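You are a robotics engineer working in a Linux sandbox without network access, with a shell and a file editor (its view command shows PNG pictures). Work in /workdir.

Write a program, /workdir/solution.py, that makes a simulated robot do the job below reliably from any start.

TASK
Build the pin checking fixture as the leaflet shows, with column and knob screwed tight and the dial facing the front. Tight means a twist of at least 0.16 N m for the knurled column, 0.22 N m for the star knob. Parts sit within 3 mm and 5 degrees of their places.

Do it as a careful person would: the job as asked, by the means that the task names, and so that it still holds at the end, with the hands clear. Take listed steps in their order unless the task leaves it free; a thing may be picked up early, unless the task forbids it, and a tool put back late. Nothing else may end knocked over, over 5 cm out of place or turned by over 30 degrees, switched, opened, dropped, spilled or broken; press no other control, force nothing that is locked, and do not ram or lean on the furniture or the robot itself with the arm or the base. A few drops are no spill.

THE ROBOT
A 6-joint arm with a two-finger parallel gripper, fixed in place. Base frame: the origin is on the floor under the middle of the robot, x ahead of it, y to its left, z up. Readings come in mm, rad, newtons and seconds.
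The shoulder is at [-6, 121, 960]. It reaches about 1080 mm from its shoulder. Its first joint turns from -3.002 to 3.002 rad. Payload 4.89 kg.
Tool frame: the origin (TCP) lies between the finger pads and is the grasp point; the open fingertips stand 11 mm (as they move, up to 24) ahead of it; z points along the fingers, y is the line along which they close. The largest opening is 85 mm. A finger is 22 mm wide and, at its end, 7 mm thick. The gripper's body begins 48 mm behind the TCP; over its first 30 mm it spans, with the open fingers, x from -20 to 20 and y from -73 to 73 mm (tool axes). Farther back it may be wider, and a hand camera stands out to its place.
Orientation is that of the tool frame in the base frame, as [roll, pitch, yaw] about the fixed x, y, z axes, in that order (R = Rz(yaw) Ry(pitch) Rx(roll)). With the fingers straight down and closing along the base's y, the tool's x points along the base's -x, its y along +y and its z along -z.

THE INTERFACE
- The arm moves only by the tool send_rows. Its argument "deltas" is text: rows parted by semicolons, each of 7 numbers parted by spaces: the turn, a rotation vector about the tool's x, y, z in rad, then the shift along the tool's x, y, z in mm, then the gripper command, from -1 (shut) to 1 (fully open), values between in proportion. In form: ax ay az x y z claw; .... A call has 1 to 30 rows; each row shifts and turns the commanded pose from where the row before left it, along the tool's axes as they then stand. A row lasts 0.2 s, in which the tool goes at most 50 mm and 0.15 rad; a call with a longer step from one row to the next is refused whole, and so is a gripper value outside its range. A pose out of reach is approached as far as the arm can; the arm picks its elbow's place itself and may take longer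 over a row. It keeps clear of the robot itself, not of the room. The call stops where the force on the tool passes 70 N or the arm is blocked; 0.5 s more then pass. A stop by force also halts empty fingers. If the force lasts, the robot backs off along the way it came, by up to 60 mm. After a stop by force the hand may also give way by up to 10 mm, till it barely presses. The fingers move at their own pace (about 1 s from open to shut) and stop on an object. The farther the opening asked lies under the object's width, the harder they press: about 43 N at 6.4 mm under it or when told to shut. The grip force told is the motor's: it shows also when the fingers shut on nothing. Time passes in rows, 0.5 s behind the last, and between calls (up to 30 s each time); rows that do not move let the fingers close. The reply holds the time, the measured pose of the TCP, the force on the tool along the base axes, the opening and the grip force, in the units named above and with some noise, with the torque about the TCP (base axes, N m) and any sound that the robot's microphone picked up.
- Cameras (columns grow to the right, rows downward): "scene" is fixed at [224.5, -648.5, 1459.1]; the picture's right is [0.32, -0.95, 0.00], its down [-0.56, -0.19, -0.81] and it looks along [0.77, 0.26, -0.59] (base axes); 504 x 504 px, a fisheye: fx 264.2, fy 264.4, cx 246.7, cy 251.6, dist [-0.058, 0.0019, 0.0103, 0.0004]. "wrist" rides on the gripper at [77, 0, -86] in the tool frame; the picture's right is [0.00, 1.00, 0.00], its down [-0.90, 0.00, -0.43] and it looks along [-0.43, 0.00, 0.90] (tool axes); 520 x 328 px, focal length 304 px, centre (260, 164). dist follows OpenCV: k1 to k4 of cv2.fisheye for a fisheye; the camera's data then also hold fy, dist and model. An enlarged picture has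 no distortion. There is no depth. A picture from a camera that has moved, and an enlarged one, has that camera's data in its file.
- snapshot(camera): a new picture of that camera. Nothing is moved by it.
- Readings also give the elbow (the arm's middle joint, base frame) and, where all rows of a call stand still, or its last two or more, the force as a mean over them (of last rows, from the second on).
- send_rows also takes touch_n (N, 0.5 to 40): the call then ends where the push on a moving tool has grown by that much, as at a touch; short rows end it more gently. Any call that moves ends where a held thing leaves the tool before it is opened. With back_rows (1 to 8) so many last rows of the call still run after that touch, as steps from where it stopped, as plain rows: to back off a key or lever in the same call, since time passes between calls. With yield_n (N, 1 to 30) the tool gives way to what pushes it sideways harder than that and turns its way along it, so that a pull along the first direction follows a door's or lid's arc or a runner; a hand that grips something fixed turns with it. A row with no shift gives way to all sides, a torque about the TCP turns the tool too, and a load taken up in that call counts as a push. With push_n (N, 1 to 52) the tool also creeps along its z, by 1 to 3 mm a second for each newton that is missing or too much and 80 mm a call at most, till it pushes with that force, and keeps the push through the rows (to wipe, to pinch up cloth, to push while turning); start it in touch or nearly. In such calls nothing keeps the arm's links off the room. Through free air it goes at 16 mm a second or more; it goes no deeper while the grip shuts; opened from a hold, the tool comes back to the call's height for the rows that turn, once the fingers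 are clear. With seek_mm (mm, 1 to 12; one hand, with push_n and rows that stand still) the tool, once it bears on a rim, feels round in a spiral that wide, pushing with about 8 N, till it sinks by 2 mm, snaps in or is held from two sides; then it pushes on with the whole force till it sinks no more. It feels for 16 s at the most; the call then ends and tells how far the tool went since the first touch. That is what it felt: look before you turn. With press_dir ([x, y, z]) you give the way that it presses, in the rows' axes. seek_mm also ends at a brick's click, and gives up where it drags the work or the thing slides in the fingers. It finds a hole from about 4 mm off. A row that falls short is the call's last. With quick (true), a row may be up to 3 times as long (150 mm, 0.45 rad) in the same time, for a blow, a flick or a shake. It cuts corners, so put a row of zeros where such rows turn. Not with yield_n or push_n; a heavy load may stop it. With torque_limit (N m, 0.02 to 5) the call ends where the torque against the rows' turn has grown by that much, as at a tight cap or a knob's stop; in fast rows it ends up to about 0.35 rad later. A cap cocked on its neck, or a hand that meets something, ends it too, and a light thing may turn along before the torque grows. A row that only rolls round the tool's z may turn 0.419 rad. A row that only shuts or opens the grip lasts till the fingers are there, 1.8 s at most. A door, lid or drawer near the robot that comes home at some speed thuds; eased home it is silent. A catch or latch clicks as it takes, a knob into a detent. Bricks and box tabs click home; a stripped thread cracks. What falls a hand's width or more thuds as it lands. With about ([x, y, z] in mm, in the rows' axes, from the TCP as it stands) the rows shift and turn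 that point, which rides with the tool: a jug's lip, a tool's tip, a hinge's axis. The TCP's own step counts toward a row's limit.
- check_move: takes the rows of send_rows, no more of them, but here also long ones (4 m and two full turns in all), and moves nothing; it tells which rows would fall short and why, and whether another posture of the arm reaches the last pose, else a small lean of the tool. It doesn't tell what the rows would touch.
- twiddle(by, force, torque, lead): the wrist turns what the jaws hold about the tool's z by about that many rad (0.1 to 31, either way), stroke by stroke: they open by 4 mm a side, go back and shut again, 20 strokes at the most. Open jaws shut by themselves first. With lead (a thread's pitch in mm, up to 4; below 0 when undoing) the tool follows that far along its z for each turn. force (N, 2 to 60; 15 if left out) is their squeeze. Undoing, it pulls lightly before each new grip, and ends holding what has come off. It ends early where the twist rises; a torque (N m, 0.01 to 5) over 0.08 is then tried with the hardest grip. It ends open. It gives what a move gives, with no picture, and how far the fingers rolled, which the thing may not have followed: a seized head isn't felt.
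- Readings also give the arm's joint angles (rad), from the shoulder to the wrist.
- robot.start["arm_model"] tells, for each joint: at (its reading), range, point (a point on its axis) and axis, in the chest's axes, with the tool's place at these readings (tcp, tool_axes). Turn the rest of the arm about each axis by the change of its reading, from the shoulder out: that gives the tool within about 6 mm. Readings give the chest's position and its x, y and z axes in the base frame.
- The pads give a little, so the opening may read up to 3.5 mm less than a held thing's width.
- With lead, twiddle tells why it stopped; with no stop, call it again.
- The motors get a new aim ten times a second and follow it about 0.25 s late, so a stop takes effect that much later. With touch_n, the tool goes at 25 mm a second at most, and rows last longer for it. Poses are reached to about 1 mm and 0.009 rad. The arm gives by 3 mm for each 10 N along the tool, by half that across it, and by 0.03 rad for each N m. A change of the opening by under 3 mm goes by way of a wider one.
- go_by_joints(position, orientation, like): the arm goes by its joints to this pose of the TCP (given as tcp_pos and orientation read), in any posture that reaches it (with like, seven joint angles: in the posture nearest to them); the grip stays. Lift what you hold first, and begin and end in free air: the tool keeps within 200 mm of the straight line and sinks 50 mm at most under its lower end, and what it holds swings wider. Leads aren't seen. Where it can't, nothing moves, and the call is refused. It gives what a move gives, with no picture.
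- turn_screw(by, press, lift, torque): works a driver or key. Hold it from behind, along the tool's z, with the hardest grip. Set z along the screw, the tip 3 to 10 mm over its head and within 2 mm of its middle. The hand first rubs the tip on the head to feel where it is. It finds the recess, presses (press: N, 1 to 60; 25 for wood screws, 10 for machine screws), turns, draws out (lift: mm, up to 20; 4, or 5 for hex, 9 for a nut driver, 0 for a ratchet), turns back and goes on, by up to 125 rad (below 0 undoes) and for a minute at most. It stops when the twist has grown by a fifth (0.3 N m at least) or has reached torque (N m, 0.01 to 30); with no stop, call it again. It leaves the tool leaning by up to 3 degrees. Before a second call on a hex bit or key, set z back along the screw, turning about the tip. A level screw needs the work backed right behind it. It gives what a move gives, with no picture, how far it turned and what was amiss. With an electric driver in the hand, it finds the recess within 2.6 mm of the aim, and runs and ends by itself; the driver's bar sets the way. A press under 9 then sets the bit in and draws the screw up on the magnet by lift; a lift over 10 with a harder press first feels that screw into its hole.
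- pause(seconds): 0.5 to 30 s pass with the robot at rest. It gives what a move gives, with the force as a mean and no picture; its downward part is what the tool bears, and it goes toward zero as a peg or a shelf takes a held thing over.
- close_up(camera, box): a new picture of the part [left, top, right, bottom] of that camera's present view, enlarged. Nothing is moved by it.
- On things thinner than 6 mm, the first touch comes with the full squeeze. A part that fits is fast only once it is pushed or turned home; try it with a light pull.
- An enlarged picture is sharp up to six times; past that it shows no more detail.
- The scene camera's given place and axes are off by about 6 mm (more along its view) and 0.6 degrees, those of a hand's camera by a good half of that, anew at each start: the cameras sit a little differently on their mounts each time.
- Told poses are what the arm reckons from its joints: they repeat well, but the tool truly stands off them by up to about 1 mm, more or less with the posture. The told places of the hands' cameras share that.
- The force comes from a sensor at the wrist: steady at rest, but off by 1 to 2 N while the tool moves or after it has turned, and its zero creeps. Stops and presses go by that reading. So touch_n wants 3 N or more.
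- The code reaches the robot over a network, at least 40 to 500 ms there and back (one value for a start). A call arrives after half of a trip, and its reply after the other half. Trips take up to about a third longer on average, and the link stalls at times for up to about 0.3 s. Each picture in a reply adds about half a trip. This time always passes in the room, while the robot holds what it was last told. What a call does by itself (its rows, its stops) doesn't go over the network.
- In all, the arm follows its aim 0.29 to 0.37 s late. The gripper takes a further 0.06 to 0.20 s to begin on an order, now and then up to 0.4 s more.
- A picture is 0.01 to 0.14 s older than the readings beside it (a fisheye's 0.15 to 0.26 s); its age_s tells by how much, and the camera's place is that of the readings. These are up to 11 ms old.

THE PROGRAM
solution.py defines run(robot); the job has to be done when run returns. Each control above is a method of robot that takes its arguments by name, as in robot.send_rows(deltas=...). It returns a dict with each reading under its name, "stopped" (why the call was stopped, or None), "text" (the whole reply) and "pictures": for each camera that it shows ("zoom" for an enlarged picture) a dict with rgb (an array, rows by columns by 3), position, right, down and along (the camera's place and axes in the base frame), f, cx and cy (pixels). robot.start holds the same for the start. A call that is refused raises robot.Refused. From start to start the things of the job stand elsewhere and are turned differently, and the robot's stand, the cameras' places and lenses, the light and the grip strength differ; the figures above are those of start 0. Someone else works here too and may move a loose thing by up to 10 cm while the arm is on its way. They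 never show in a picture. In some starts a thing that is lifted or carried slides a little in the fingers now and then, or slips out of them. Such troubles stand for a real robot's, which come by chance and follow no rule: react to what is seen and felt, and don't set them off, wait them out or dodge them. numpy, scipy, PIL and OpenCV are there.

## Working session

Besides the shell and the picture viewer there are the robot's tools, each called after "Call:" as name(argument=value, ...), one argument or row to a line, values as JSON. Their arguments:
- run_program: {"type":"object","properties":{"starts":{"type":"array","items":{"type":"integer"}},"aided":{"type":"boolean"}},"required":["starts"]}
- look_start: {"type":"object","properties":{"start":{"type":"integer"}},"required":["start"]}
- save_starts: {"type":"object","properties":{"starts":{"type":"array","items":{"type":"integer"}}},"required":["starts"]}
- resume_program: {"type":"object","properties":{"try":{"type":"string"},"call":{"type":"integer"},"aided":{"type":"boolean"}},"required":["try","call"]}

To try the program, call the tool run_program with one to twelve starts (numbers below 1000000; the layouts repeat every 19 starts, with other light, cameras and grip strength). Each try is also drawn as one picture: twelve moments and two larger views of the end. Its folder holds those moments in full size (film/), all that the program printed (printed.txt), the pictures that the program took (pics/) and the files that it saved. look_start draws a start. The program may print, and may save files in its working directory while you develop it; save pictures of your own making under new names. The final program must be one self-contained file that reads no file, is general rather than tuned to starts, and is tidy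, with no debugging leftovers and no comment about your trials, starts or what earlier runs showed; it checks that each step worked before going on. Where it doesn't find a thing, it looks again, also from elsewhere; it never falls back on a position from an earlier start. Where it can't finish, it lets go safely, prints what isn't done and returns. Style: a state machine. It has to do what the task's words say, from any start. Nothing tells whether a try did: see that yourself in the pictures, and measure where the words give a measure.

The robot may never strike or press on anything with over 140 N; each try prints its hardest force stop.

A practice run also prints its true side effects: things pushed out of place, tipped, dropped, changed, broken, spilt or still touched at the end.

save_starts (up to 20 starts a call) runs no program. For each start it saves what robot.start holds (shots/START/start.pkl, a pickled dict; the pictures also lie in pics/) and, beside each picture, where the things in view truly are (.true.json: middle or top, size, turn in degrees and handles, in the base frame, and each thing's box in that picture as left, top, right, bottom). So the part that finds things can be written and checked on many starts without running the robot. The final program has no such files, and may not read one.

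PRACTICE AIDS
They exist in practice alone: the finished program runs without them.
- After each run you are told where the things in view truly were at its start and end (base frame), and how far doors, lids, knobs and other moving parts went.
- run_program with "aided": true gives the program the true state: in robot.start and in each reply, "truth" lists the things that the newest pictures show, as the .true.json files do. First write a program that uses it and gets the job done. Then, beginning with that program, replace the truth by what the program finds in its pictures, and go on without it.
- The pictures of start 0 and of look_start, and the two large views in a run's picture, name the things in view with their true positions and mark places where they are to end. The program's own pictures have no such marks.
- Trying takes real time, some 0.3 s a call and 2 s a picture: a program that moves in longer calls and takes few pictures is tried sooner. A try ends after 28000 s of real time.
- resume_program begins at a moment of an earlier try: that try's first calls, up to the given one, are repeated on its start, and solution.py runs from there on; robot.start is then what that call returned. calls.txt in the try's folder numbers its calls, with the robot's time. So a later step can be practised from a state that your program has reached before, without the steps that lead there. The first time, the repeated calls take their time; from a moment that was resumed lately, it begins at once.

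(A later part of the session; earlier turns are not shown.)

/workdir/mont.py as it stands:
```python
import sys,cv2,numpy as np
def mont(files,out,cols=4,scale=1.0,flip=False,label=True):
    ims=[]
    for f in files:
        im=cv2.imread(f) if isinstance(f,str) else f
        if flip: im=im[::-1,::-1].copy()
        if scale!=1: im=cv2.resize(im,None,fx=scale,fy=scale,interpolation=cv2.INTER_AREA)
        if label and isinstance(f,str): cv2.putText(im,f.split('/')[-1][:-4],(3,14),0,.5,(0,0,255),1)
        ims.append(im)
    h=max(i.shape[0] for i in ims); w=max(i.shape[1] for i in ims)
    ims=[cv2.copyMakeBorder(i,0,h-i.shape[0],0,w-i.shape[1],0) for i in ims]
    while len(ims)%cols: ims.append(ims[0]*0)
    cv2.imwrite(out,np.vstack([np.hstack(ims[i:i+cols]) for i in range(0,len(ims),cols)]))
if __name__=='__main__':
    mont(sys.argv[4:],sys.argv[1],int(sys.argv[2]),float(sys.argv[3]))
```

View /workdir/runs/041_start205/film.png

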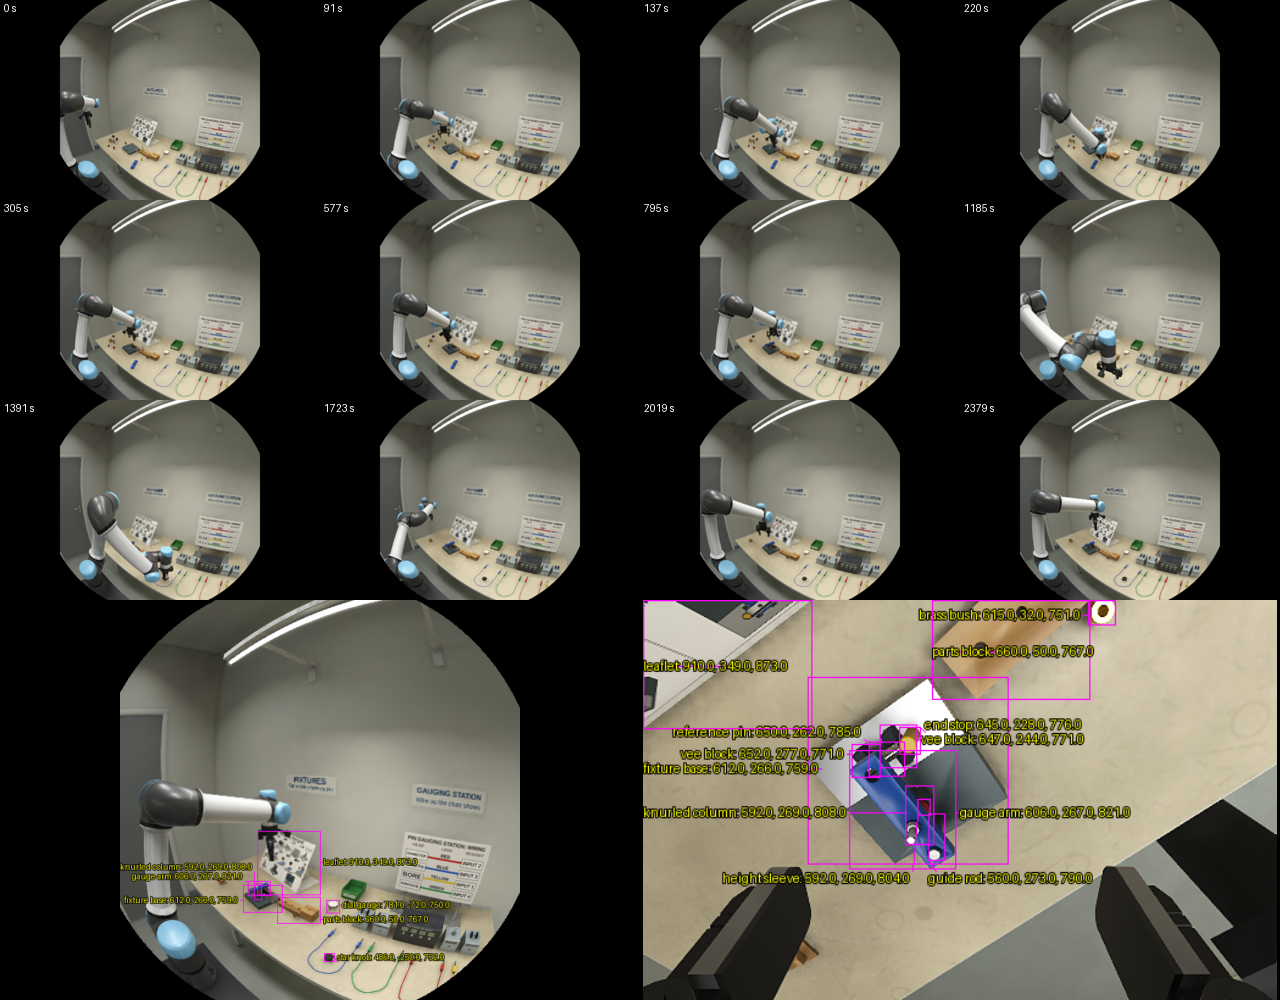

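View /workdir/runs/041_start202/film.png

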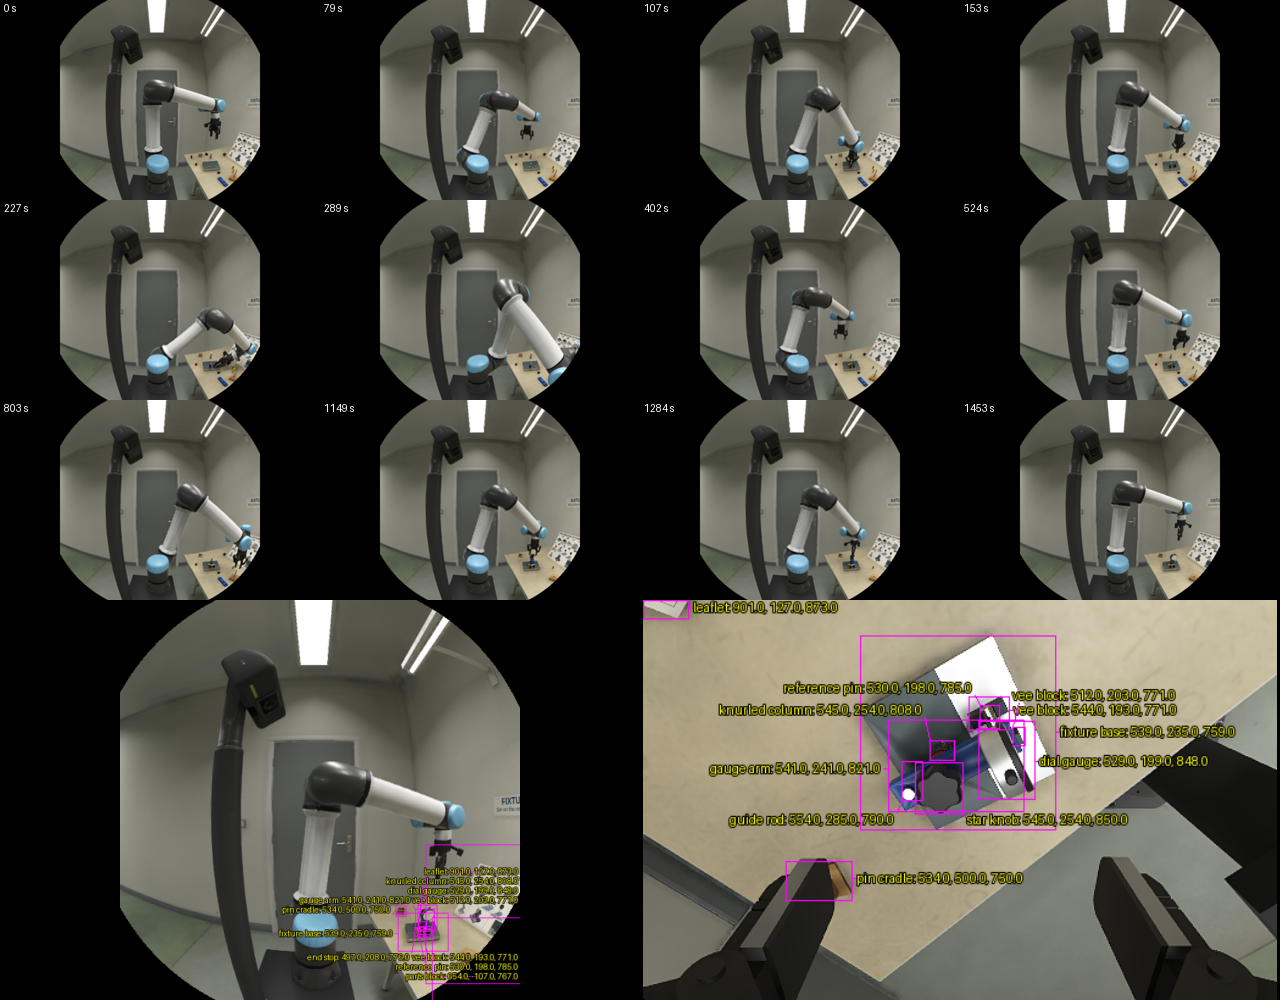

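```bash
cd /workdir && cp solution.py final_041.py && rm -rf src_041 && cp -r src src_041 && ls runs/041_start205 runs/041_start205/film | head -50 && ls runs/041_start205/pics | wc -l && cat runs/041_start205/printed.txt | head -40
```

```text
runs/041_start205:
calls.txt
film
film.png
pics
printed.txt
solution.py

runs/041_start205/film:
00_0s.png
01_91s.png
02_137s.png
03_220s.png
04_305s.png
05_577s.png
06_795s.png
07_1185s.png
08_1391s.png
09_1723s.png
10_2019s.png
11_2379s.png
672
knurled column: twisted with 0.37 N m
thick washer, carry: the arm did not get there (stopped in row 13: the held thing left the tool; the commanded pose is now the measured one)
thick washer, examine: it is not where it was seen
thick washer, examine: it is not where it was seen
gauge arm: it sits 2.8 mm and 3.5 degrees off its place
thick washer, prepare: there is no way to grip it
thick washer, examine: it is not where it was seen
thick washer, examine: it is not where it was seen
thick washer, examine: it is not where it was seen
thick washer, examine: it is not where it was seen
thick washer, aim: it is not where it was seen
thick washer, examine: it is not where it was seen
thick washer, examine: it is not where it was seen
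thick washer, examine: it is not where it was seen
thick washer, examine: it is not where it was seen
thick washer, examine: it is not where it was seen
thick washer, examine: it is not where it was seen
thick washer, examine: it is not where it was seen
thick washer, examine: it is not where it was seen
thick washer, examine: it is not where it was seen
thick washer, examine: it is not where it was seen
thick washer, examine: it is not where it was seen
thick washer, examine: it is not where it was seen
Not done: thick washer, star knob, brass bush, dial gauge
```

```bash
cd /workdir && head -5 runs/041_start205/calls.txt | cut -c1-300; grep -n "left the tool" runs/041_start205/calls.txt | cut -c1-300; ls runs/041_start205/pics | head -8; cat pv.py
```

```text
1 0.9 s send_rows
2 5.8 s send_rows
3 5.9 s close_up
4 6.1 s close_up
5 9.8 s send_rows
000_scene.json
000_scene.png
000_wrist.json
000_wrist.png
004_zoom.json
004_zoom.png
005_zoom.json
005_zoom.png
"""python pv.py RUN call...: raw pictures at these calls (nearest picture at or after)."""
import sys,pickle,glob,os,cv2
from mont import mont
ims=[]
d=None
for a in sys.argv[1:]:
    if '_' in a:
        d='/workdir/runs/'+a; L=pickle.load(open(d+'/log.pkl','rb'))
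        fs=sorted((f for f in glob.glob(d+'/pics/*.png') if 'scene' not in f),key=lambda f:int(os.path.basename(f).split('_')[0]))
        files=dict(zip([i for i,l in enumerate(L) if l[2].get('pictures')],fs)); continue
    c=min(i for i in files if i>=int(a)); im=cv2.imread(files[c]); cv2.putText(im,str(c),(4,16),0,.55,(0,0,255),2); ims.append(im)
mont(ims,'/workdir/pics/d.png',int(os.environ.get('C',3)),float(os.environ.get('S',1)))
```

```bash
cd /workdir && cat src/g_job.py
```

```text
# ---------------------------------------------------------------- the job

STATIONS = [(450, -10, -10), (450, 420, -10), (570, 420, 5), (720, 420, 14), (720, -10, 14), (570, -10, 5)]
TILES = [[0, 0, 325, 205], [195, 0, 520, 205]]
LOOKOUTS = [(x, y, BENCH) for x, side in ((400, 1), (650, -1), (900, 1)) for y in (-220, 150, 520)[::side]]
PROBES = [np.array([x, y, 0]) for x in range(-2, 3) for y in range(-2, 3) if abs(x * y) < 4]
SLIDES = [(5, 3), (2, 10), (14, 15), (4, 30)]     # mm along the fingers and degrees within which a held part is sought
PITCH = 1.25
LOBE = 60 * DEGREE
PATIENCE = 24    # how often a state may be entered for the same part


class Job:
    """The state machine. Each state is a method that returns the next one, or raises Trouble."""

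    def __init__(self, robot):
        self.robot = robot
        self.arm = Arm(robot)
        self.camera = Camera(robot.start['pictures']['wrist'], self.arm.pose)
        self.world = World()
        self.planner = Planner(self.world, self.camera)
        self.part = self.plan = None
        self.calibrated = False
        self.shaken = False     # whether something has fallen since the fixture was last inspected
        self.amiss = set()      # parts that sit badly in the fixture and can't be gripped there
        self.flips = 0          # how often the gauge arm was found upside down
        self.visits = collections.Counter()

    def run(self):
        state = self.survey
        while state:
            self.visits[state.__name__, self.part] += 1
            if self.visits[state.__name__, self.part] > PATIENCE:
                state = self.finish
            try:
                state = state()
            except (Trouble, self.robot.Refused) as trouble:
                print(f'{self.part.name if self.part else "bench"}, {state.__name__}: {trouble}')
                state = None if state == self.finish else self.recover

    # ---- moving and looking

    def travel(self, goal):
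        stopped = self.arm.follow(self.planner.route(self.arm.pose, goal, self.arm.opening, self.load))
        if stopped or self.arm.miss(goal) > 12:
            self.planner.shunned.append(goal)
            raise Trouble(f'the arm did not get there ({stopped or "it fell short"})')

    def picture(self, box=None):
        if box is None:
            picture = self.robot.snapshot(camera='wrist')['pictures']['wrist']
        else:
            picture = self.robot.close_up(camera='wrist', box=box)['pictures']['zoom']
        return View(self.camera, picture, self.arm.pose, self.arm.width)

    def close_up(self, *things):
        points = np.vstack([apply(thing.pose, thing.kind.shape.points) for thing in things])
        return self.picture(self.camera.box_round(points, self.arm.pose))

    def face(self, thing, distance, azimuth, point=None):
        point = thing.middle if point is None else point
        self.travel(self.planner.vantage(thing, point, distance, azimuth, self.arm.opening, self.load))

    def sight_base(self, views, spread, weight=1.0):
        base = self.world.base
        found = self.world.fit(base, views, spread)
        self.trace('base', found)
        if found.support < 0.5:
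            base.lose()
            raise Trouble('the base is not where it was')
        base.pose = blend(base.pose, found.pose, weight)

    def check_fit(self, *parts):
        """Measures from two sides how parts sit in the fixture. One that sits amiss counts as loose again."""
        world, wide, close = self.world, [], []
        azimuth = heading(self.arm.pose @ DOWN)
        for offset in (0, math.copysign(QUARTER, Posture(self.arm.pose).roll)):
            self.face(parts[-1], 200, azimuth + offset)
            wide.append(self.close_up(*parts, world.base))
            close.append(self.close_up(*parts))
        self.sight_base(wide, level(1.5, 1, 1))
        for part in parts:
            found = world.measure(part, wide, close)
            beside, above, degrees = world.misfit(part, found.pose)
            self.trace('verify', found, part, 'misfit %.1f mm %.1f up %.1f deg' % (beside, above, degrees))
            if found.support < 0.45 and found.seen > 0.25:
                print(f'{part.name}: it is not seen in its place')
                part.lose()
            elif world.sits_well(part, found.pose):
                part.put(found.pose, world.base)
            else:
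                print(f'{part.name}: it sits {math.hypot(beside, above):.1f} mm and {degrees:.1f} degrees off its place')
                part.put(found.pose)

    # ---- the part in the hand

    @property
    def load(self):
        return self.part if self.part and self.part.carrier is self.arm else None

    @property
    def holding(self):
        return self.arm.width > self.plan.width - 5

    @property
    def pads(self):
        """The frame between the pads, in the tool's."""
        return shift(z=finger_reach(self.plan.width) - 8)

    def fit_load(self, view, along, across, degrees):
        """Fits the held part, letting it lie somewhat farther along the fingers, across them, or turned."""
        spread = (across, 0.7, along, 0.008, degrees * DEGREE, 0.01)
        return match(*self.part.body, [view], self.world.bodies(self.part), spread, self.arm.pose @ self.pads)

    def check_hold(self):
        if not self.holding:
            raise Trouble('it has slipped out of the fingers')

    def follow_slide(self, view):
        """Notes it if the held part has slid in the fingers; returns how well it is seen."""
        part = self.part
        still = self.fit_load(view, 0.3, 0.7, 0.5)
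        self.trace('load', still)
        slid = best_of(*(self.fit_load(view, along, 0.3, degrees) for along, degrees in SLIDES))
        self.trace('load', slid, 'diff %.1f' % view.difference(*part.body, slid.pose))
        margin = 0.04 if part.kind.stem else 0.1
        if slid.support > max(still.support + margin, 0.45) and view.difference(*part.body, slid.pose) > 0.9:
            part.pose = slid.pose
        return max(still.support, slid.support)

    def follow_roll(self, view):
        """Notes it if the held part has rolled between the pads, which only its stem shows."""
        part = self.part
        stem, body = part.kind.stem
        others = self.world.bodies(part) + [(body, part.pose)]

        def fit(degrees, within):
            spread = (0.3, 0.3, 0.3, 4 * DEGREE, within * DEGREE, 0)
            return match(stem, part.pose @ turn(y=degrees * DEGREE), [view], others, spread, part.pose)

        still, rolled = fit(0, 0.3), best_of(*(fit(degrees, 3) for degrees in range(-20, 21, 5)))
        self.trace('load', still)
        self.trace('load', rolled)
        if rolled.support > max(still.support + 0.2, 0.45):
            part.pose = part.pose @ turn(y=turn_vector(inverse(part.pose) @ rolled.pose)[1])

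    def sight_load(self):
        """Follows the held part up if it has moved in the fingers; returns whether it is seen there."""
        self.check_hold()
        view = self.close_up(self.part)
        for _ in range(2 if self.part.kind.stem else 0):
            self.follow_slide(view)
            self.follow_roll(view)
        return self.follow_slide(view) > 0.45

    def target(self):
        """The pose of the tool at which the held part is at its goal."""
        goal = self.plan.goal
        if self.plan.fitting:
            goal = shift(*self.world.play(self.part)) @ self.world.base.pose @ goal
        return goal @ inverse(self.part.place)

    def height_to_go(self):
        return self.arm.height - self.target()[2, 3]

    def hover(self, height):
        """Brings the lower end of the held part to a height straight above its goal."""
        target, points = self.target(), apply(self.part.place, self.part.kind.shape.points)
        heights = apply(target, points)[:, 2]
        tip = points[heights < heights.min() + 0.5].mean(0)
        for _ in range(2):
            self.arm.glide(shift(z=height) @ target, 4, tip)
        self.trace('hover', target)

    def insert(self, enough):
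        """Lowers the held part to within `enough` of its seat; where it catches, it is tried a little to each side.
        If it gets no lower than a slide in the fingers explains, but is hemmed in, it has arrived too."""
        arm, kind = self.arm, self.part.kind
        self.hover(min(kind.entry + 3, self.height_to_go() + 1))
        lowest, spots, tries = math.inf, [], 0
        for force in [5] * 22 + [8] * 10:
            touched = arm.move_by((0, 0, kind.drop / 2 - self.height_to_go() - 6), 0.8, touch_n=force)
            self.trace('touch', self.target())
            self.check_hold()
            if not (touched or kind.drop):
                raise Trouble('it meets nothing where its seat should be')
            if norm((arm.pose - self.target())[:2, 3]) > 4.5:
                raise Trouble('it has strayed from its seat')
            height, tries = self.height_to_go(), tries + 1
            if height < lowest - 1.5 or not spots:
                lowest, spots, tries = height, self.spots_to_try(height < kind.entry - 4), 0
            if height < enough or tries in (3, 7) and height < enough + 8 and self.is_hemmed_in():
                return
            spot = spots.pop(0)
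            arm.move_by((0, 0, max(spot[2] - arm.height, 1)), 3)
            arm.move_by((spot - arm.pose[:3, 3]) * [1, 1, 0], 3)
        raise Trouble('it does not go in')

    def is_hemmed_in(self):
        """Whether the held part meets something to both sides along the fingers' closing line; and for a vee block,
        which may have only one end in its pocket, also across that line."""
        arm, start = self.arm, self.arm.pose
        ways = [(0, 4), (0, -4)] + [(4, 0), (-4, 0)] * (self.part.kind is KINDS['vee'])
        arm.move_by(UP, 3)
        met = all(arm.glide(shift(z=1) @ start @ shift(*way), 0.8, touch_n=5) for way in ways)
        arm.glide(start, 1)
        self.trace('hemmed in', met)
        return met

    def spots_to_try(self, engaged):
        """Places for the TCP just above and beside where it is: first toward the seat, the way it is pushed,
        and along the pads, where the hold is least well known."""
        arm = self.arm
        lead = np.array(arm.reply['wrist_force']) / 6 if engaged else self.target()[:3, 3] - arm.pose[:3, 3]
        lead = np.clip(lead, -1, 1) * [1, 1, 0]
        probes = [probe for probe in PROBES if 0 < norm(probe) < (1.5 if engaged else 3)]
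        probes.sort(key=lambda probe: norm(probe - lead) + 0.5 * abs((probe - lead) @ arm.pose[:3, 1]))
        return [arm.pose[:3, 3] + probe + 2 * UP for probe in probes]

    def square_up(self, highest):
        """Brings the hand onto the axis of a part that stands on its thread, if it is askew, or too high or low."""
        arm, spot = self.arm, (self.part.pose @ self.plan.hold)[:3, 3]
        x, y, height = arm.pose[:3, 3] - spot
        if math.hypot(x, y) > 2 or lean_of(arm.pose) > 2.2 * DEGREE or not -2 < height < highest:
            arm.set_opening(self.plan.width + 15, 2)
            arm.glide(shift(*spot + 3 * UP) @ turn(z=heading(arm.pose @ DOWN)) @ DOWN, 2, touch_n=10)
            self.trace('squared up', self.part.pose @ self.plan.hold)

    def let_go(self):
        arm, part = self.arm, self.part
        part.put(part.pose)
        arm.set_opening(max(self.plan.width + 7, arm.width), 2)
        clear = backed_off(arm.pose, part.kind.shape, part.pose)
        arm.glide(arm.pose @ shift(z=-12), 4)
        arm.glide(clear, 15)
        arm.set_opening(OPEN)

    # ---- states

    def survey(self):
        """Looks over the whole bench."""
        self.arm.set_opening(OPEN)
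        views, aside = [], 35 * ((self.visits['survey', None] - 1) % 3)
        for x, y, tilt in STATIONS:
            self.travel(shift(x + aside / 2, y - aside, BENCH + 370) @ turn(y=-tilt * DEGREE) @ DOWN)
            views += [self.picture(tile) for tile in TILES]
        self.camera.learn_tint(views)
        self.world.map_bench(views)
        self.world.overview = views
        return self.calibrate

    def calibrate(self):
        """Learns from views of the base how the camera sits; then finds all else in the survey's pictures."""
        world, base = self.world, self.world.base
        world.find_roughly(base)
        if base.pose is None:
            raise Trouble('the base is not seen')
        world.find_leaflet()
        views = []
        for height, rolls in ((215, (-2.1, 0, 2.1)), (135, (2.1, 0, -2.1))):
            for roll in rolls:
                over = shift(*base.middle[:2], BENCH + height) @ DOWN
                self.travel(self.planner.within_reach(np.r_[Posture(over).polar[:5], roll]))
                views.append(self.close_up(base))
        fit = calibrate(self.camera, base, views)
        self.trace('calibration', fit)
        if fit < 0.7:
            self.camera.correction = np.eye(4)
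            raise Trouble('the views of the base do not agree')
        self.calibrated = True
        world.map_bench(views)
        world.find_all()
        return self.choose

    def choose(self):
        """Takes up the leaflet's next part."""
        world = self.world
        left = [part for part in world.parts if part.carrier is not world.base]
        self.part = left[0] if left else self.part
        if world.base.pose is None or self.part.pose is None:
            return self.hunt
        if self.shaken or not left:
            return self.inspect
        return self.prepare if self.part.examined or world.engaged(self.part) else self.locate

    def hunt(self):
        """Looks for the base or the part, whichever is missing: from three sides round where it was,
        then all over the bench."""
        world, best = self.world, Match(None)
        thing = world.base if world.base.pose is None else self.part.carrier or self.part
        turned = self.visits['hunt', self.part] - 1
        turned = 0.4 * (turned % 4) * (-1) ** turned
        looks = [(point, [turned]) for point in LOOKOUTS]
        if thing.last_seen is not None:
            looks.insert(0, ((*thing.last_seen[:2], BENCH + 20), [turned - 1.6, turned, turned + 1.6]))
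        for point, angles in looks:
            views = []
            for angle in angles:
                self.face(None, 330, bearing_of(point) + angle, point)
                views.append(self.picture())
            world.refresh(views, thing)
            if thing.pose is None and thing is self.part and world.base.pose is not None:
                best = best_of(best, world.discover(thing, views, np.array(point), 230))
                self.trace('lead', round(best.support, 2), best.pose is not None and best.pose[:3, 3])
            if thing.pose is not None or best.support > 0.7:
                break
        if thing.pose is None and best.support > 0.45:
            thing.pose = best.pose
        if thing.pose is None:
            if thing is self.part.carrier and thing is not world.base:
                self.part.carrier = self.part.place = None
            raise Trouble(f'the {thing.name} is not found')
        return self.examine if thing is self.part and world.base.pose is not None else self.choose

    def examine(self):
        """Finds out from three sides, close up, how the part lies."""
        world, part, views = self.world, self.part, []
        point, reach = part.middle, part.kind.shape.radius + 22
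        for angle in (-2.1, 0, 2.1):
            self.face(part, 175 + reach, bearing_of(point) + angle)
            views.append(self.picture(self.camera.box_round(point + box(reach, reach, -reach, reach), self.arm.pose)))
        found = world.discover(part, views, point, reach)
        self.trace('examine', round(found.support, 2), found.pose)
        if found.support < 0.56:
            part.dismiss()
            raise Trouble('it is not where it was seen')
        part.put(found.pose, world.base if world.sits_well(part, found.pose) and not part.kind.torque else None)
        part.examined = True
        return self.choose

    def locate(self):
        """Sees where the part is now, and what is round it."""
        part = self.part
        self.face(part, 330, bearing_of(part.middle))
        self.world.refresh([self.picture()], part.carrier or part)
        return self.prepare if part.pose is not None and self.world.base.pose is not None else self.choose

    def prepare(self):
        """Plans to fit the part; or first to move it to a better place, or to move a part that is in its way."""
        world, part, planner = self.world, self.part, self.planner
        near = world.neighbours(part)
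        for gap, other in near:
            if gap < 3 and not other.examined:
                self.part = other
                return self.examine
        in_the_way = [other for gap, other in near if gap < 3 and other.middle[2] > part.middle[2] + 5
                      and apply(other.pose, other.kind.shape.points)[:, 2].min() > BENCH + 5]
        self.plan = None if in_the_way else planner.plan_fitting(part) or planner.plan_moving(part)
        for other in in_the_way or [other for _, other in near]:
            if not self.plan:
                self.part, self.plan = other, planner.plan_moving(other)
        if self.plan:
            return self.aim
        self.part = part
        if not part.examined:
            return self.examine
        if world.engaged(part):
            part.put(part.pose, world.base)
            self.amiss.add(part)
        else:
            part.dismiss()
        raise Trouble('there is no way to grip it')

    def aim(self):
        """Measures the part closely from two sides, ending over it."""
        part, shape = self.part, self.part.kind.shape
        over = backed_off(part.pose @ self.plan.hold, shape, part.pose)
        self.face(part, 190 + shape.radius, heading(over @ DOWN) + math.copysign(QUARTER, Posture(over).roll))
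        views = [self.close_up(part)]
        self.travel(over)
        views.append(self.close_up(part))
        found = self.world.fit(part, views, level(4, 10, 1.5))
        self.trace('aim', found)
        clear = all(match(shape, found.pose, [view], self.world.bodies(part), level(1.2, 0, 1.2)).support > 0.45
                    for view in views)
        if not part.examined and not (clear and found.support > 0.7):
            return self.examine
        if not clear:
            part.dismiss()
            raise Trouble('it is not where it was seen')
        has_fallen_flat = part.kind is KINDS['arm'] and part.last_seen is not None and found.pose[2, 2] > 0.99
        if has_fallen_flat and self.flips < 2 and shows_underside(found.pose, views, self.world.bodies(part)):
            print(f'{part.name}: it lies upside down')
            self.flips += 1
            found.pose = found.pose @ shape.spun(y=math.pi)
        as_planned = angle_apart(part.pose, found.pose) < 15 * DEGREE
        part.pose = found.pose
        return self.grip if as_planned else self.prepare

    def grip(self):
        arm, part, plan = self.arm, self.part, self.plan
        tool = part.pose @ plan.hold
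        arm.set_opening(plan.opening, 2)
        arm.glide(backed_off(tool, part.kind.shape, part.pose) @ shift(z=25))
        stopped = arm.glide(tool, 3, touch_n=7)
        if arm.miss(tool) > 4:
            self.planner.shunned.append(tool)
            raise Trouble(f'the hand met something on the way in ({stopped})')
        arm.set_opening(0, 2)
        self.trace('grip', tool)
        if not plan.width - 5 < arm.width < plan.width + 2.5:
            self.planner.shunned.append(tool)
            raise Trouble(f'the fingers shut to {arm.width:.0f} mm, not to {plan.width:.0f} mm')
        offset = inverse(arm.pose @ self.pads) @ tool @ self.pads
        squared = shift(offset[0, 3], 0, offset[2, 3]) @ turn(y=turn_vector(offset)[1])
        part.put(arm.pose @ self.pads @ squared @ inverse(plan.hold @ self.pads), arm)
        found = self.fit_load(self.close_up(part), 0.3, 3, 0.5)
        self.trace('load', found)
        if found.support < 0.45:
            raise Trouble('it is not seen as it should lie in the fingers')
        seen = shift(x=(inverse(arm.pose) @ found.pose - part.place)[0, 3]) @ part.place
        part.place = blend(part.place, seen, 0.5)
        return self.lift

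    def lift(self):
        """Lifts the part clear; or, if it is in its place already and only sits amiss, goes on to set it right."""
        arm, part, plan = self.arm, self.part, self.plan
        engaged = self.world.engaged(part)
        if engaged and plan.fitting:
            return self.screw if part.kind.torque else self.seat
        arm.move_by((0, 0, 26 + engaged * part.kind.entry), 4)
        self.check_hold()
        return self.carry if plan.fitting else self.set_down

    def carry(self):
        """Brings the part over its seat, checking on the way where the base is and how the part is held."""
        entry = self.part.kind.entry
        lowest = apply(self.world.base.pose @ self.plan.goal, self.part.kind.shape.points)[:, 2].min()
        high = shift(z=max(entry + 30, BENCH + 135 - lowest)) @ self.target()
        self.travel(self.planner.within_reach(Posture(high).polar))
        self.sight_base([self.picture()], level(4, 2, 0.3), 0.2)
        self.arm.glide(shift(z=entry + 16) @ self.target(), 10)
        if not self.sight_load():
            raise Trouble('it is not seen as it should lie in the fingers')
        self.sight_base([self.picture()], level(1.2, 0.6, 0.3), 0.5)
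        return self.screw if self.part.kind.torque else self.seat

    def seat(self):
        """Sets the part into its seat; once more if it has only given way in the fingers."""
        self.insert(3)
        if self.height_to_go() < 3 and self.sight_load() and self.height_to_go() > 3.5:
            return self.seat
        return self.release

    def screw(self):
        """Sets the part on its thread and runs it down till the twist begins to rise."""
        arm, part = self.arm, self.part
        if self.load and self.height_to_go() > part.kind.entry - 3:
            self.insert(part.kind.entry - 3)
        part.put(self.world.base.pose @ self.plan.goal)
        self.plan.hold, self.plan.width, _ = (usual for usual, *_ in holds(part.kind))
        self.square_up(11)
        for _ in range(4):
            stopped = arm.note(self.robot.twiddle(by=31, lead=PITCH, force=20, torque=0.07))['stopped']
            self.trace('twiddle', self.world.base.pose @ self.plan.goal @ self.plan.hold)
            arm.opening = arm.width
            self.check_hold()
            self.square_up(5)
            if stopped:
                break
        return self.tighten

    def tighten(self):
        """Turns the part on in small steps, reading the twist at rest after each. The column gets more than
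        the knob, so that it stands when the knob is tightened."""
        arm, (asked, aim) = self.arm, self.part.kind.torque
        arm.glide(arm.pose @ turn(z=-round(Posture(arm.pose).roll / LOBE) * LOBE))
        slack, twists, twist = arm.twist, [0.0, 0.0], 0.0
        arm.set_opening(0, 2)
        self.check_hold()
        while twist < aim and len(twists) < 32:
            arm.follow([arm.pose @ turn(z=3 * LEAST_TURN * row) for row in (1, 2)], 2)
            twists.append(arm.twist - slack)
            twist = max(twist, np.mean(twists[-3:]))
            self.trace('twist', round(twists[-1], 2))
        print(f'{self.part.name}: twisted with {twist:.2f} N m')
        if twist < asked + 0.04:
            raise Trouble('it is not tight yet')
        return self.release

    def release(self):
        world, part = self.world, self.part
        self.planner.shunned.clear()
        self.let_go()
        part.put(shift(*world.play(part) - part.kind.drop * UP) @ world.base.pose @ self.plan.goal, world.base)
        return self.verify

    def set_down(self):
        arm = self.arm
        self.travel(shift(z=60) @ self.target())
        self.sight_load()
        arm.glide(shift(z=8) @ self.target(), 4, touch_n=7)
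        arm.move_by((0, 0, -self.height_to_go() - 12), 0.8, touch_n=4)
        self.trace('set down', self.target())
        self.part.put(self.plan.goal if self.holding else self.part.pose)
        self.let_go()
        return self.choose

    def verify(self):
        """Checks that the part sits in its seat; after the knob, also that the arm hasn't turned with it."""
        self.check_fit(*[self.world.named['gauge arm']] * (self.part.kind is KINDS['knob']), self.part)
        return self.choose

    def inspect(self):
        """Checks from three sides that the fitted parts, as far as they show, have stayed where they were."""
        world, views = self.world, []
        for angle in (-1.9, 0, 1.9):
            self.face(None, 260, bearing_of(world.base.middle) + angle, world.base.middle + 45 * UP)
            views.append(self.close_up(world.base, *world.riders(world.base)))
        self.sight_base(views, level(3, 2, 1))
        for part in world.riders(world.base):
            unmoved = match(*part.body, views, world.bodies(part), (0.7, 0.7, 0.7, 0.01, 0.01, 0.01))
            self.trace('inspect', unmoved, part)
            if unmoved.support < 0.6 and unmoved.seen > 0.35 and part not in self.amiss:
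                self.check_fit(part)
        self.shaken = False
        return self.finish if len(world.riders(world.base)) == len(world.parts) else self.choose

    def recover(self):
        """Gets the hand free and empty, so that the step can be begun anew."""
        arm, part = self.arm, self.part
        if self.load and not self.holding:
            part.lose()
            self.shaken = True
        if self.load:
            arm.move_by((0, 0, max(BENCH + 190 - arm.height, 0)), 4, touch_n=20)
            self.plan = self.planner.plan_putting_away(part, self.plan.width) or self.plan
            return self.finish if self.plan.fitting else self.set_down
        arm.set_opening(max(arm.opening, arm.width + 7), 2)
        if arm.height < BENCH + 190:
            arm.glide(arm.pose @ shift(z=-60), 5, touch_n=20)
        arm.set_opening(OPEN)
        return self.choose if self.calibrated else self.survey

    def finish(self):
        """Leaves the hand empty and clear, and tells what is left undone."""
        arm, world = self.arm, self.world
        left = [part.name for part in world.parts if part.carrier is not world.base or part in self.amiss]
        print('Not done: ' + ', '.join(left) if left else 'The fixture is built.')
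        if self.load and self.holding:
            for spot in world.free_spots(self.part)[:1]:
                self.travel(shift(*(spot - arm.pose[:3, 3]) * [1, 1, 0]) @ arm.pose)
            arm.move_by((0, 0, BENCH - arm.height), 2, touch_n=5)
            self.let_go()
        self.travel(self.planner.within_reach(Posture(shift(z=max(BENCH + 300 - arm.height, 0)) @ arm.pose).polar))
        return None


def run(robot):
    Job(robot).run()
```

```bash
cd /workdir && cat src/d_world.py
```

```text
# ---------------------------------------------------------------- what lies where

class World:
    """The things on the bench, and how they are found in pictures."""

    def __init__(self):
        def thing(name, kind, seat=None):
            return Thing(name, KINDS[kind], seat)

        self.base, self.block, self.cradle, self.leaflet = (thing(n, n) for n in ('base', 'block', 'cradle', 'leaflet'))
        self.parts = [
            thing('left vee block', 'vee', shift(-17, -38, 18)),
            thing('right vee block', 'vee', shift(17, -38, 18)),
            thing('end stop', 'stop', shift(-32.5, -38, 11.5)),
            thing('reference pin', 'pin', shift(0, -38, 45.3) @ turn(y=QUARTER)),
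            thing('knurled column', 'column', shift(0, 20, 24)),
            thing('guide rod', 'rod', shift(0, 52, 8)),
            thing('height sleeve', 'sleeve', shift(0, 20, 54)),
            thing('gauge arm', 'arm', shift(0, 6.8, 74)),
            thing('thick washer', 'washer', shift(0, 20, 88)),
            thing('star knob', 'knob', shift(0, 20, 97)),
            thing('brass bush', 'bush', shift(0, -38, 76)),
            thing('dial gauge', 'dial', shift(0, -38, 129.3)),
        ]
        self.named = {part.name: part for part in self.parts}
        for name, host, mouth in (('gauge arm', 'guide rod', (0, 0, 85)), ('brass bush', 'gauge arm', (0, -45, 14)),
                                  ('dial gauge', 'brass bush', (0, 0, 22))):
            self.named[name].host, self.named[name].mouth = self.named[host], mouth
        self.things = [self.base, self.block, self.cradle, self.leaflet] + self.parts
        for name, holder, place in (('guide rod', self.block, shift(-80, 0, 6)),
                                    ('reference pin', self.cradle, shift(z=23.4) @ turn(y=QUARTER))):
            self.named[name].carrier, self.named[name].place = holder, place
        self.grid = np.stack(np.meshgrid(np.arange(200, 1200, 5.0), np.arange(-500, 900, 5.0), [BENCH],
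                                         indexing='ij'), -1)[:, :, 0]
        self.bare = np.zeros(self.grid.shape[:2], bool)
        self.on_bench, self.clutter = np.ones_like(self.bare), np.zeros_like(self.bare)
        self.border = None
        self.overview = []      # the views of the survey

    def bodies(self, *without):
        return [thing.body for thing in self.things if thing.pose is not None and thing not in without]

    def sightings(self, views, paint, height=0.0):
        """For each cell of the grid, raised to a height over the bench: how many of the views show a paint there."""
        return sum((view.shows(pixels) & view.read(view.paints[paint], pixels)).astype(np.float32)
                   for view in views for pixels in [view.project(self.grid + height * UP)])

    def map_bench(self, views):
        """Notes where the views show bare bench; the bench's border is drawn round that."""
        self.bare |= self.sightings(views, 'bare') > 0
        solid = cv2.morphologyEx(self.bare.view(np.uint8), cv2.MORPH_OPEN, np.ones((7, 7)))
        _, labels, stats, _ = cv2.connectedComponentsWithStats(solid)
        top = labels == 1 + stats[1:, cv2.CC_STAT_AREA].argmax()
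        self.border = cv2.convexHull(self.grid[top][:, :2].astype(np.float32))

    def inside_border(self, point):
        """How far a point lies inside the bench's border."""
        return cv2.pointPolygonTest(self.border, (float(point[0]), float(point[1])), True)

    def gap(self, points, enough, without):
        """The least distance of the points from the known things, or `enough` if it is more than that."""
        low, high = points.min(0), points.max(0)
        gap = enough
        for shape, pose in self.bodies(*without):
            middle = apply(pose, shape.middle)
            if norm(middle - np.clip(middle, low, high)) < shape.radius + enough:
                gap = min(gap, shape.gap(apply(inverse(pose), points), enough))
        return gap

    def cells(self, points):
        places = np.round((points[..., :2] - self.grid[0, 0, :2]) / 5).astype(int)
        return tuple(np.moveaxis(np.clip(places, 0, np.array(self.bare.shape) - 1), -1, 0))

    def footprints(self, bodies):
        mask = np.zeros(self.bare.shape, np.uint8)
        for shape, pose in bodies:
            cv2.fillConvexPoly(mask, cv2.convexHull(np.c_[self.cells(apply(pose, shape.points))[::-1]].astype(np.int32)), 1)
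        return mask

    def mark_clutter(self):
        """Notes the patches of the bench that are neither bare nor beside a known thing."""
        top = np.zeros(self.bare.shape, np.uint8)
        cv2.fillConvexPoly(top, np.c_[self.cells(self.border[:, 0])[::-1]].astype(np.int32), 1)
        self.on_bench = top.view(bool)
        explained = cv2.dilate(self.footprints(self.bodies()), np.ones((5, 5))).view(bool)
        rest = self.on_bench & ~self.bare & ~explained
        self.clutter = cv2.morphologyEx(rest.view(np.uint8), cv2.MORPH_OPEN, np.ones((4, 4))).view(bool)

    def risk(self, points):
        """A cost for points that hang low over clutter, whose height isn't known."""
        heights = points[self.clutter[self.cells(points)], 2]
        return 6 * max(0.0, 1 - (heights.min() - BENCH) / 130) if len(heights) else 0.0

    def free_spots(self, part):
        """A few roomy places on the bench, within easy reach and not where the part is."""
        free = self.on_bench & ~self.clutter & ~self.footprints(self.bodies()).view(bool)
        room = 5 * cv2.distanceTransform(free.view(np.uint8), cv2.DIST_L2, 5)
        radius = np.hypot(self.grid[..., 0] - SHOULDER[0], self.grid[..., 1])
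        score = np.minimum(room, 130) - np.maximum(abs(radius - 570) - 90, 0) / 2
        score[room < part.kind.shape.radius + 15] = -math.inf
        spots = []
        while len(spots) < 3 and score.max() > -math.inf:
            spots.append(self.grid[np.unravel_index(score.argmax(), score.shape)])
            score[np.linalg.norm(self.grid - spots[-1], axis=2) < 70] = -math.inf
        return spots

    def share_hidden(self, thing, eye):
        points = apply(thing.pose, thing.kind.shape.cloud[::9])
        hidden = np.zeros(len(points), bool)
        for shape, pose in self.bodies(thing):
            hidden |= shape.covers(apply(inverse(pose), points), apply(inverse(pose), eye), 0)
        return hidden.mean()

    def riders(self, thing):
        return [part for part in self.parts if part.carrier is thing]

    def fit(self, thing, views, spread, pose=None, margin=0.02):
        """Fits a thing, with all that rides on it, to the views: near a pose, or near where it is thought to be.
        A pose in which it looks nearly the same is taken if that fits better by the margin."""
        pose = thing.pose if pose is None else pose
        riders = self.riders(thing)
        finds = [match(thing.kind.shape, start, views, self.bodies(thing, *riders), spread,
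                       riders=[(rider.kind.shape, start @ rider.place) for rider in riders])
                 for start in [pose] + [pose @ double for double in thing.kind.doubles]]
        return max(finds, key=lambda found: found.support + margin * (found is finds[0]))

    def heights_along(self, view, pixel, thing):
        """The heights of the flat tops, near a pixel's ray, on which the thing could rest."""
        heights = {BENCH}
        for shape, pose in self.bodies(thing, self.leaflet) if thing.kind.grips else ():
            for top in {round(apply(pose, piece)[:, 2].max()) for piece in shape.groups[0] if shape.radius > 50}:
                if shape.distance(apply(inverse(pose), [view.at_height(pixel, top + 8)]))[0] < 25:
                    heights.add(top)
        return heights

    def lookalikes(self, thing):
        """The middles of the other things of the same paint."""
        return [other.middle for other in self.things
                if other is not thing and other.pose is not None and other.kind.paint == thing.kind.paint]

    def has_room(self, thing, pose):
        """Whether the thing would lie inside no other at a pose."""
        cloud = apply(pose, thing.kind.shape.cloud)
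        return all((shape.distance(apply(inverse(other), cloud)) < -4).mean() < 0.08
                   for shape, other in self.bodies(thing, *self.riders(thing)))

    def is_borne(self, thing, pose):
        """Whether the thing could rest at a pose: with its weight over where it touches the bench or other things."""
        shape = thing.kind.shape
        cloud, weight = apply(pose, shape.cloud), apply(pose, shape.pivot)
        touching = (cloud[:, 2] < BENCH + 2) & (self.inside_border(weight) > -10)
        for other, place in self.bodies(thing, self.leaflet, *self.riders(thing)):
            if norm(apply(place, other.middle) - weight) < other.radius + 2 * shape.radius:
                touching |= other.distance(apply(inverse(place), cloud)) < 2.5
        if not touching.any() or cloud[:, 2].min() < BENCH - 2:
            return False
        return cv2.pointPolygonTest(cv2.convexHull(cloud[touching, :2].astype(np.float32)), weight[:2].tolist(), True) > -3

    def judge(self, thing, pose, views, spread):
        """Fits the thing near a pose; the match's support is lessened where the paint is wrong."""
        found = self.fit(thing, views, spread, pose)
        if found.support > 0.3:
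            found.support *= paint_borne_out(thing.kind, found.pose, views, self.bodies(thing))
        return found

    def traces(self, thing, view, paint, gaps=9):
        """The pixels of a paint that may belong to a thing. On the bench any sharp detail may be steel, with gaps
        of some pixels in it; on the base and the holders, any glint away from the base's edges."""
        mask = view.paints[paint]
        if paint == 'steel':
            mask = (mask | view.detail) & ~view.covered(self.bodies(thing))
            if thing.last_rest is not None:
                mask |= view.glints & ~view.covered(self.bodies(thing, self.base, self.block, self.cradle))
                mask &= ~view.lines(self.base.body)
        if paint in ('steel', 'dark', 'white'):
            mask = mask & ~view.covered(view.hand)
        mask = cv2.morphologyEx(mask.view(np.uint8), cv2.MORPH_OPEN, np.ones((2, 2)))
        return cv2.morphologyEx(mask, cv2.MORPH_CLOSE, np.ones((gaps, gaps) if paint == 'steel' else (3, 3))).view(bool)

    def candidates(self, thing, views, rests):
        """Poses that the thing's paint suggests in the views, the likeliest first."""
        found, taken = [], self.lookalikes(thing)
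        for view in views:
            empty = view.paints['bare'] | view.covered(self.bodies(thing)) & ~view.detail
            for blob in blobs(self.traces(thing, view, thing.kind.paint)):
                pixel = centroid(blob)
                spot = view.at_height(pixel, BENCH + 10)
                if self.inside_border(spot) < -40 or any(
                        norm(view.project(middle) - pixel) < 6 * view.focal / norm(spot - view.eye) for middle in taken):
                    continue
                for rest, height in itertools.product(rests, self.heights_along(view, pixel, thing)):
                    found += guesses(thing.kind, rest, height, view, blob, empty)
        return [pose for _, pose in sorted(found, key=lambda f: -f[0])]

    def doubt(self, thing, pose):
        """How much a find counts less: for having misled before, and for being there already in the survey if
        the thing was elsewhere then. It doesn't count at all where a thing like it is known to be."""
        shape = thing.kind.shape
        middle = apply(pose, shape.middle)
        if any(norm(middle - taken) < 10 for taken in self.lookalikes(thing)):
            return 1.0
        misled = sum(norm(middle - lead) < shape.radius for lead in thing.false_leads) if thing.pose is None else 0
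        doubt = min(0.15 * misled, 0.35)
        if thing.last_rest is not None and norm(middle - apply(thing.last_rest, shape.middle)) > shape.radius:
            doubt += np.clip(support([(shape, pose)], self.overview, [])[0] - 0.35, 0, 0.3)
        return doubt

    def search(self, thing, views, rests, *likely):
        """The best match of a thing anywhere in the views: at a likely pose, or resting in one of the given ways."""
        shape, best, tried = thing.kind.shape, Match(None), []
        spread = level(4 + shape.radius / 7, 9)
        known = [pose for pose in (thing.pose, thing.last_rest, *likely) if pose is not None]
        for k, pose in enumerate(known + self.candidates(thing, views, rests)):
            marks = apply(pose, [shape.low, shape.high])
            if any(abs(marks - old).max() < 4 for old in tried):
                continue
            tried.append(marks)
            found = self.judge(thing, pose, views, spread)
            found.support -= self.doubt(thing, found.pose)
            if found.support > best.support and found.seen > 0.35 and (
                    k < len(known) or self.is_borne(thing, found.pose) and self.has_room(thing, found.pose)):
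                best = found
            if best.support > 0.9 or len(tried) >= 24:
                break
        return best

    def settle(self, part, pose, views):
        """Fits a part that may lie in any way, from a rough pose."""
        found = self.fit(part, views, (3, 3, 3, 0.1, 0.1, 0.1), pose)
        found = self.judge(part, found.pose, views, (1.5, 1.5, 1.5, 0.05, 0.05, 0.05))
        found.support -= self.doubt(part, found.pose) + 0.04
        if found.support > 0.4 and not (self.has_room(part, found.pose) and self.is_borne(part, found.pose)):
            found.support -= 0.12
        return found if found.seen > 0.35 else Match(None)

    def discover(self, part, views, centre, reach):
        """The best match of a part within reach of a point, however it lies. Its usual ways to rest go first."""
        kind = part.kind
        best = self.search(part, views, kind.rests, self.base.pose @ part.seat)
        if best.support < 0.88:
            paints = {kind.paint, 'steel' if kind.painted else kind.paint}
            traces = [(view, np.any([self.traces(part, view, paint, round(6 * view.focal / norm(centre - view.eye)) | 1)
                                     for paint in paints], 0)) for view in views]
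            space = Space(kind.shape, traces, self.bodies(part), centre, reach)
            space.costs[~self.on_bench[self.cells(space.points)]] = space.WORST
            poses = [pose for point in space.leads() for pose in space.poses(point)]
            best = best_of(best, *(self.settle(part, pose, views) for pose in poses))
        if 0.45 < best.support < 0.8:
            rolls = [kind.shape.spun(*axis * angle) for axis in np.eye(3) for angle in (-0.7, -0.35, 0.35, 0.7)]
            best = best_of(best, *(self.settle(part, best.pose @ roll, views) for roll in rolls))
        return Match(kind.usual(best.pose), best.support, best.seen) if best.support else best

    def find(self, thing, views):
        """Notes the pose of a thing if the views show it standing as usual."""
        found = self.search(thing, views, thing.kind.rests[:1])
        thing.pose = found.pose if found.support > 0.52 else None

    def find_roughly(self, thing):
        """Finds a thing by single views of the survey: for use while these don't agree yet."""
        found = max((self.search(thing, [view], thing.kind.rests[:1]) for view in self.overview),
                    key=lambda f: f.support * f.seen)
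        thing.pose = found.pose if found.support * found.seen > 0.3 else None

    def find_leaflet(self):
        """Finds the leaflet by its leaning front, which faces the robot: white, with bare bench before its foot."""
        views, (foot, _, ridge) = self.overview, self.leaflet.kind.shape.points[:3]
        ends = [foot - [0, 12, 0], *(foot + np.outer(np.linspace(0.1, 0.8, 8) ** 2, ridge - foot))]
        layers = [self.sightings(views, 'white', z) - 3 * self.sightings(views, 'bare', z) for _, _, z in ends]
        layers[0] *= -1
        best, pose = -math.inf, None
        for angle in np.arange(-135, -44, 2) * DEGREE:
            score = 0
            for end, layer in zip(ends, layers):
                line = apply(turn(z=angle), np.linspace(end, end * [-1, 1, 1], 85))
                kernel = np.zeros((101, 101), np.float32)
                kernel[tuple(np.round(line[:, :2] / 5 + 50).astype(int).T)] = 1
                score += cv2.filter2D(layer, -1, kernel / kernel.sum(), borderType=cv2.BORDER_CONSTANT)
            if score.max() > best:
                best, pose = score.max(), shift(*self.grid[np.unravel_index(score.argmax(), score.shape)]) @ turn(z=angle)
        found = self.fit(self.leaflet, views, level(20, 3), pose)
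        self.leaflet.pose = found.pose if found.support > 0.3 else None

    def find_all(self):
        self.find_leaflet()
        for thing in sorted(self.things, key=lambda t: (t.kind.paint == 'steel', -t.kind.shape.radius)):
            if thing.place is None and thing is not self.leaflet:
                self.find(thing, self.overview)
        self.mark_clutter()

    def refresh(self, views, wanted):
        """Follows up the things that have been moved, and looks for those that are missing."""
        for thing in self.things:
            if thing.carrier is not None or thing is self.leaflet:
                continue
            if thing.pose is not None:
                showing = [view for view in views if view.shows(view.project(thing.middle), 20)]
                found = self.judge(thing, thing.pose, showing, level(4, 5))
                if thing is wanted and found.support > 0.55:
                    thing.pose = found.pose
                if found.support > 0.55 or found.seen < 0.5:
                    continue
                bare = [view.paints['bare'][view.silhouette(thing.kind.shape.pieces, thing.pose)] for view in showing]
                if thing is wanted or any(pixels.mean() > 0.4 for pixels in bare):
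                    thing.lose()
            if thing.pose is None:
                self.find(thing, views)

    def neighbours(self, part):
        """The (gap, part) pairs of the other loose parts within a hand's room of a part, the nearest first."""
        gaps = [(min(part.gap_to(other, 40), other.gap_to(part, 40)), other) for other in self.parts
                if other is not part and other.carrier is None and other.pose is not None]
        return sorted((pair for pair in gaps if pair[0] < 40), key=lambda pair: pair[0])

    def play(self, part):
        """The level shift by which the part's host stands off its own seat, where the two meet."""
        if not part.host:
            return np.zeros(3)
        return (apply(part.host.pose, part.mouth) - apply(self.base.pose @ part.host.seat, part.mouth)) * [1, 1, 0]

    def engaged(self, part):
        """Whether the part is on or in its place, though not necessarily home."""
        offset = part.pose[:3, 3] - (self.base.pose @ part.seat)[:3, 3]
        return norm(offset[:2]) < 5 and offset[2] < max(part.kind.entry - 4, 2)

    def misfit(self, part, pose):
        """How far a pose is from the part's seat: in mm beside and above it, and in degrees."""
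        kind, seat = part.kind, self.base.pose @ part.seat
        offset = inverse(seat) @ pose
        angle = math.acos(min(1.0, abs(offset[2, 2]) if kind is KINDS['pin'] else offset[2, 2]))
        if kind.sides in (1, 2):
            angle = math.hypot(angle, wrap(heading(offset) * kind.sides) / kind.sides)
        way = np.subtract(*(apply(p, kind.mark or kind.shape.middle) for p in (pose, seat)))
        return norm(way[:2]), abs(way[2]), angle / DEGREE

    def sits_well(self, part, pose):
        beside, above, degrees = self.misfit(part, pose)
        return beside < part.kind.tolerance and above < 2.8 and degrees < 4.5

    def measure(self, part, wide, close):
        """Fits a part that was left in the fixture: where it was left, cocked, stuck higher up, or anywhere near."""
        shape, spread = part.kind.shape, (2.5, 2.5, 3.5, 0.04, 0.04, 0.15)
        best = self.fit(part, wide + close, spread, margin=0.06)
        cocked = [shift(z=3) @ part.pose @ shape.spun(*axis * angle) for axis in np.eye(3)[:2] for angle in (-0.16, 0.16)]
        stuck = [shift(z=height) @ part.pose for height in range(6, int(part.kind.entry) + 4, 6)]
        for starts, enough in ((cocked, 0.92), (stuck, 0.7)):
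            for start in starts if best.support < enough else ():
                found = self.fit(part, wide + close, spread, start, margin=0.06)
                if found.support > best.support + 0.08 and found.seen > 0.35:
                    best = found
        if best.support > 0.7:
            return best
        lead = self.discover(part, wide, part.middle, shape.radius + 22)
        found = self.fit(part, wide + close, (1, 1, 1, 0.02, 0.02, 0.02), lead.pose)
        return found if found.support > max(best.support + 0.15, 0.65) else best
```

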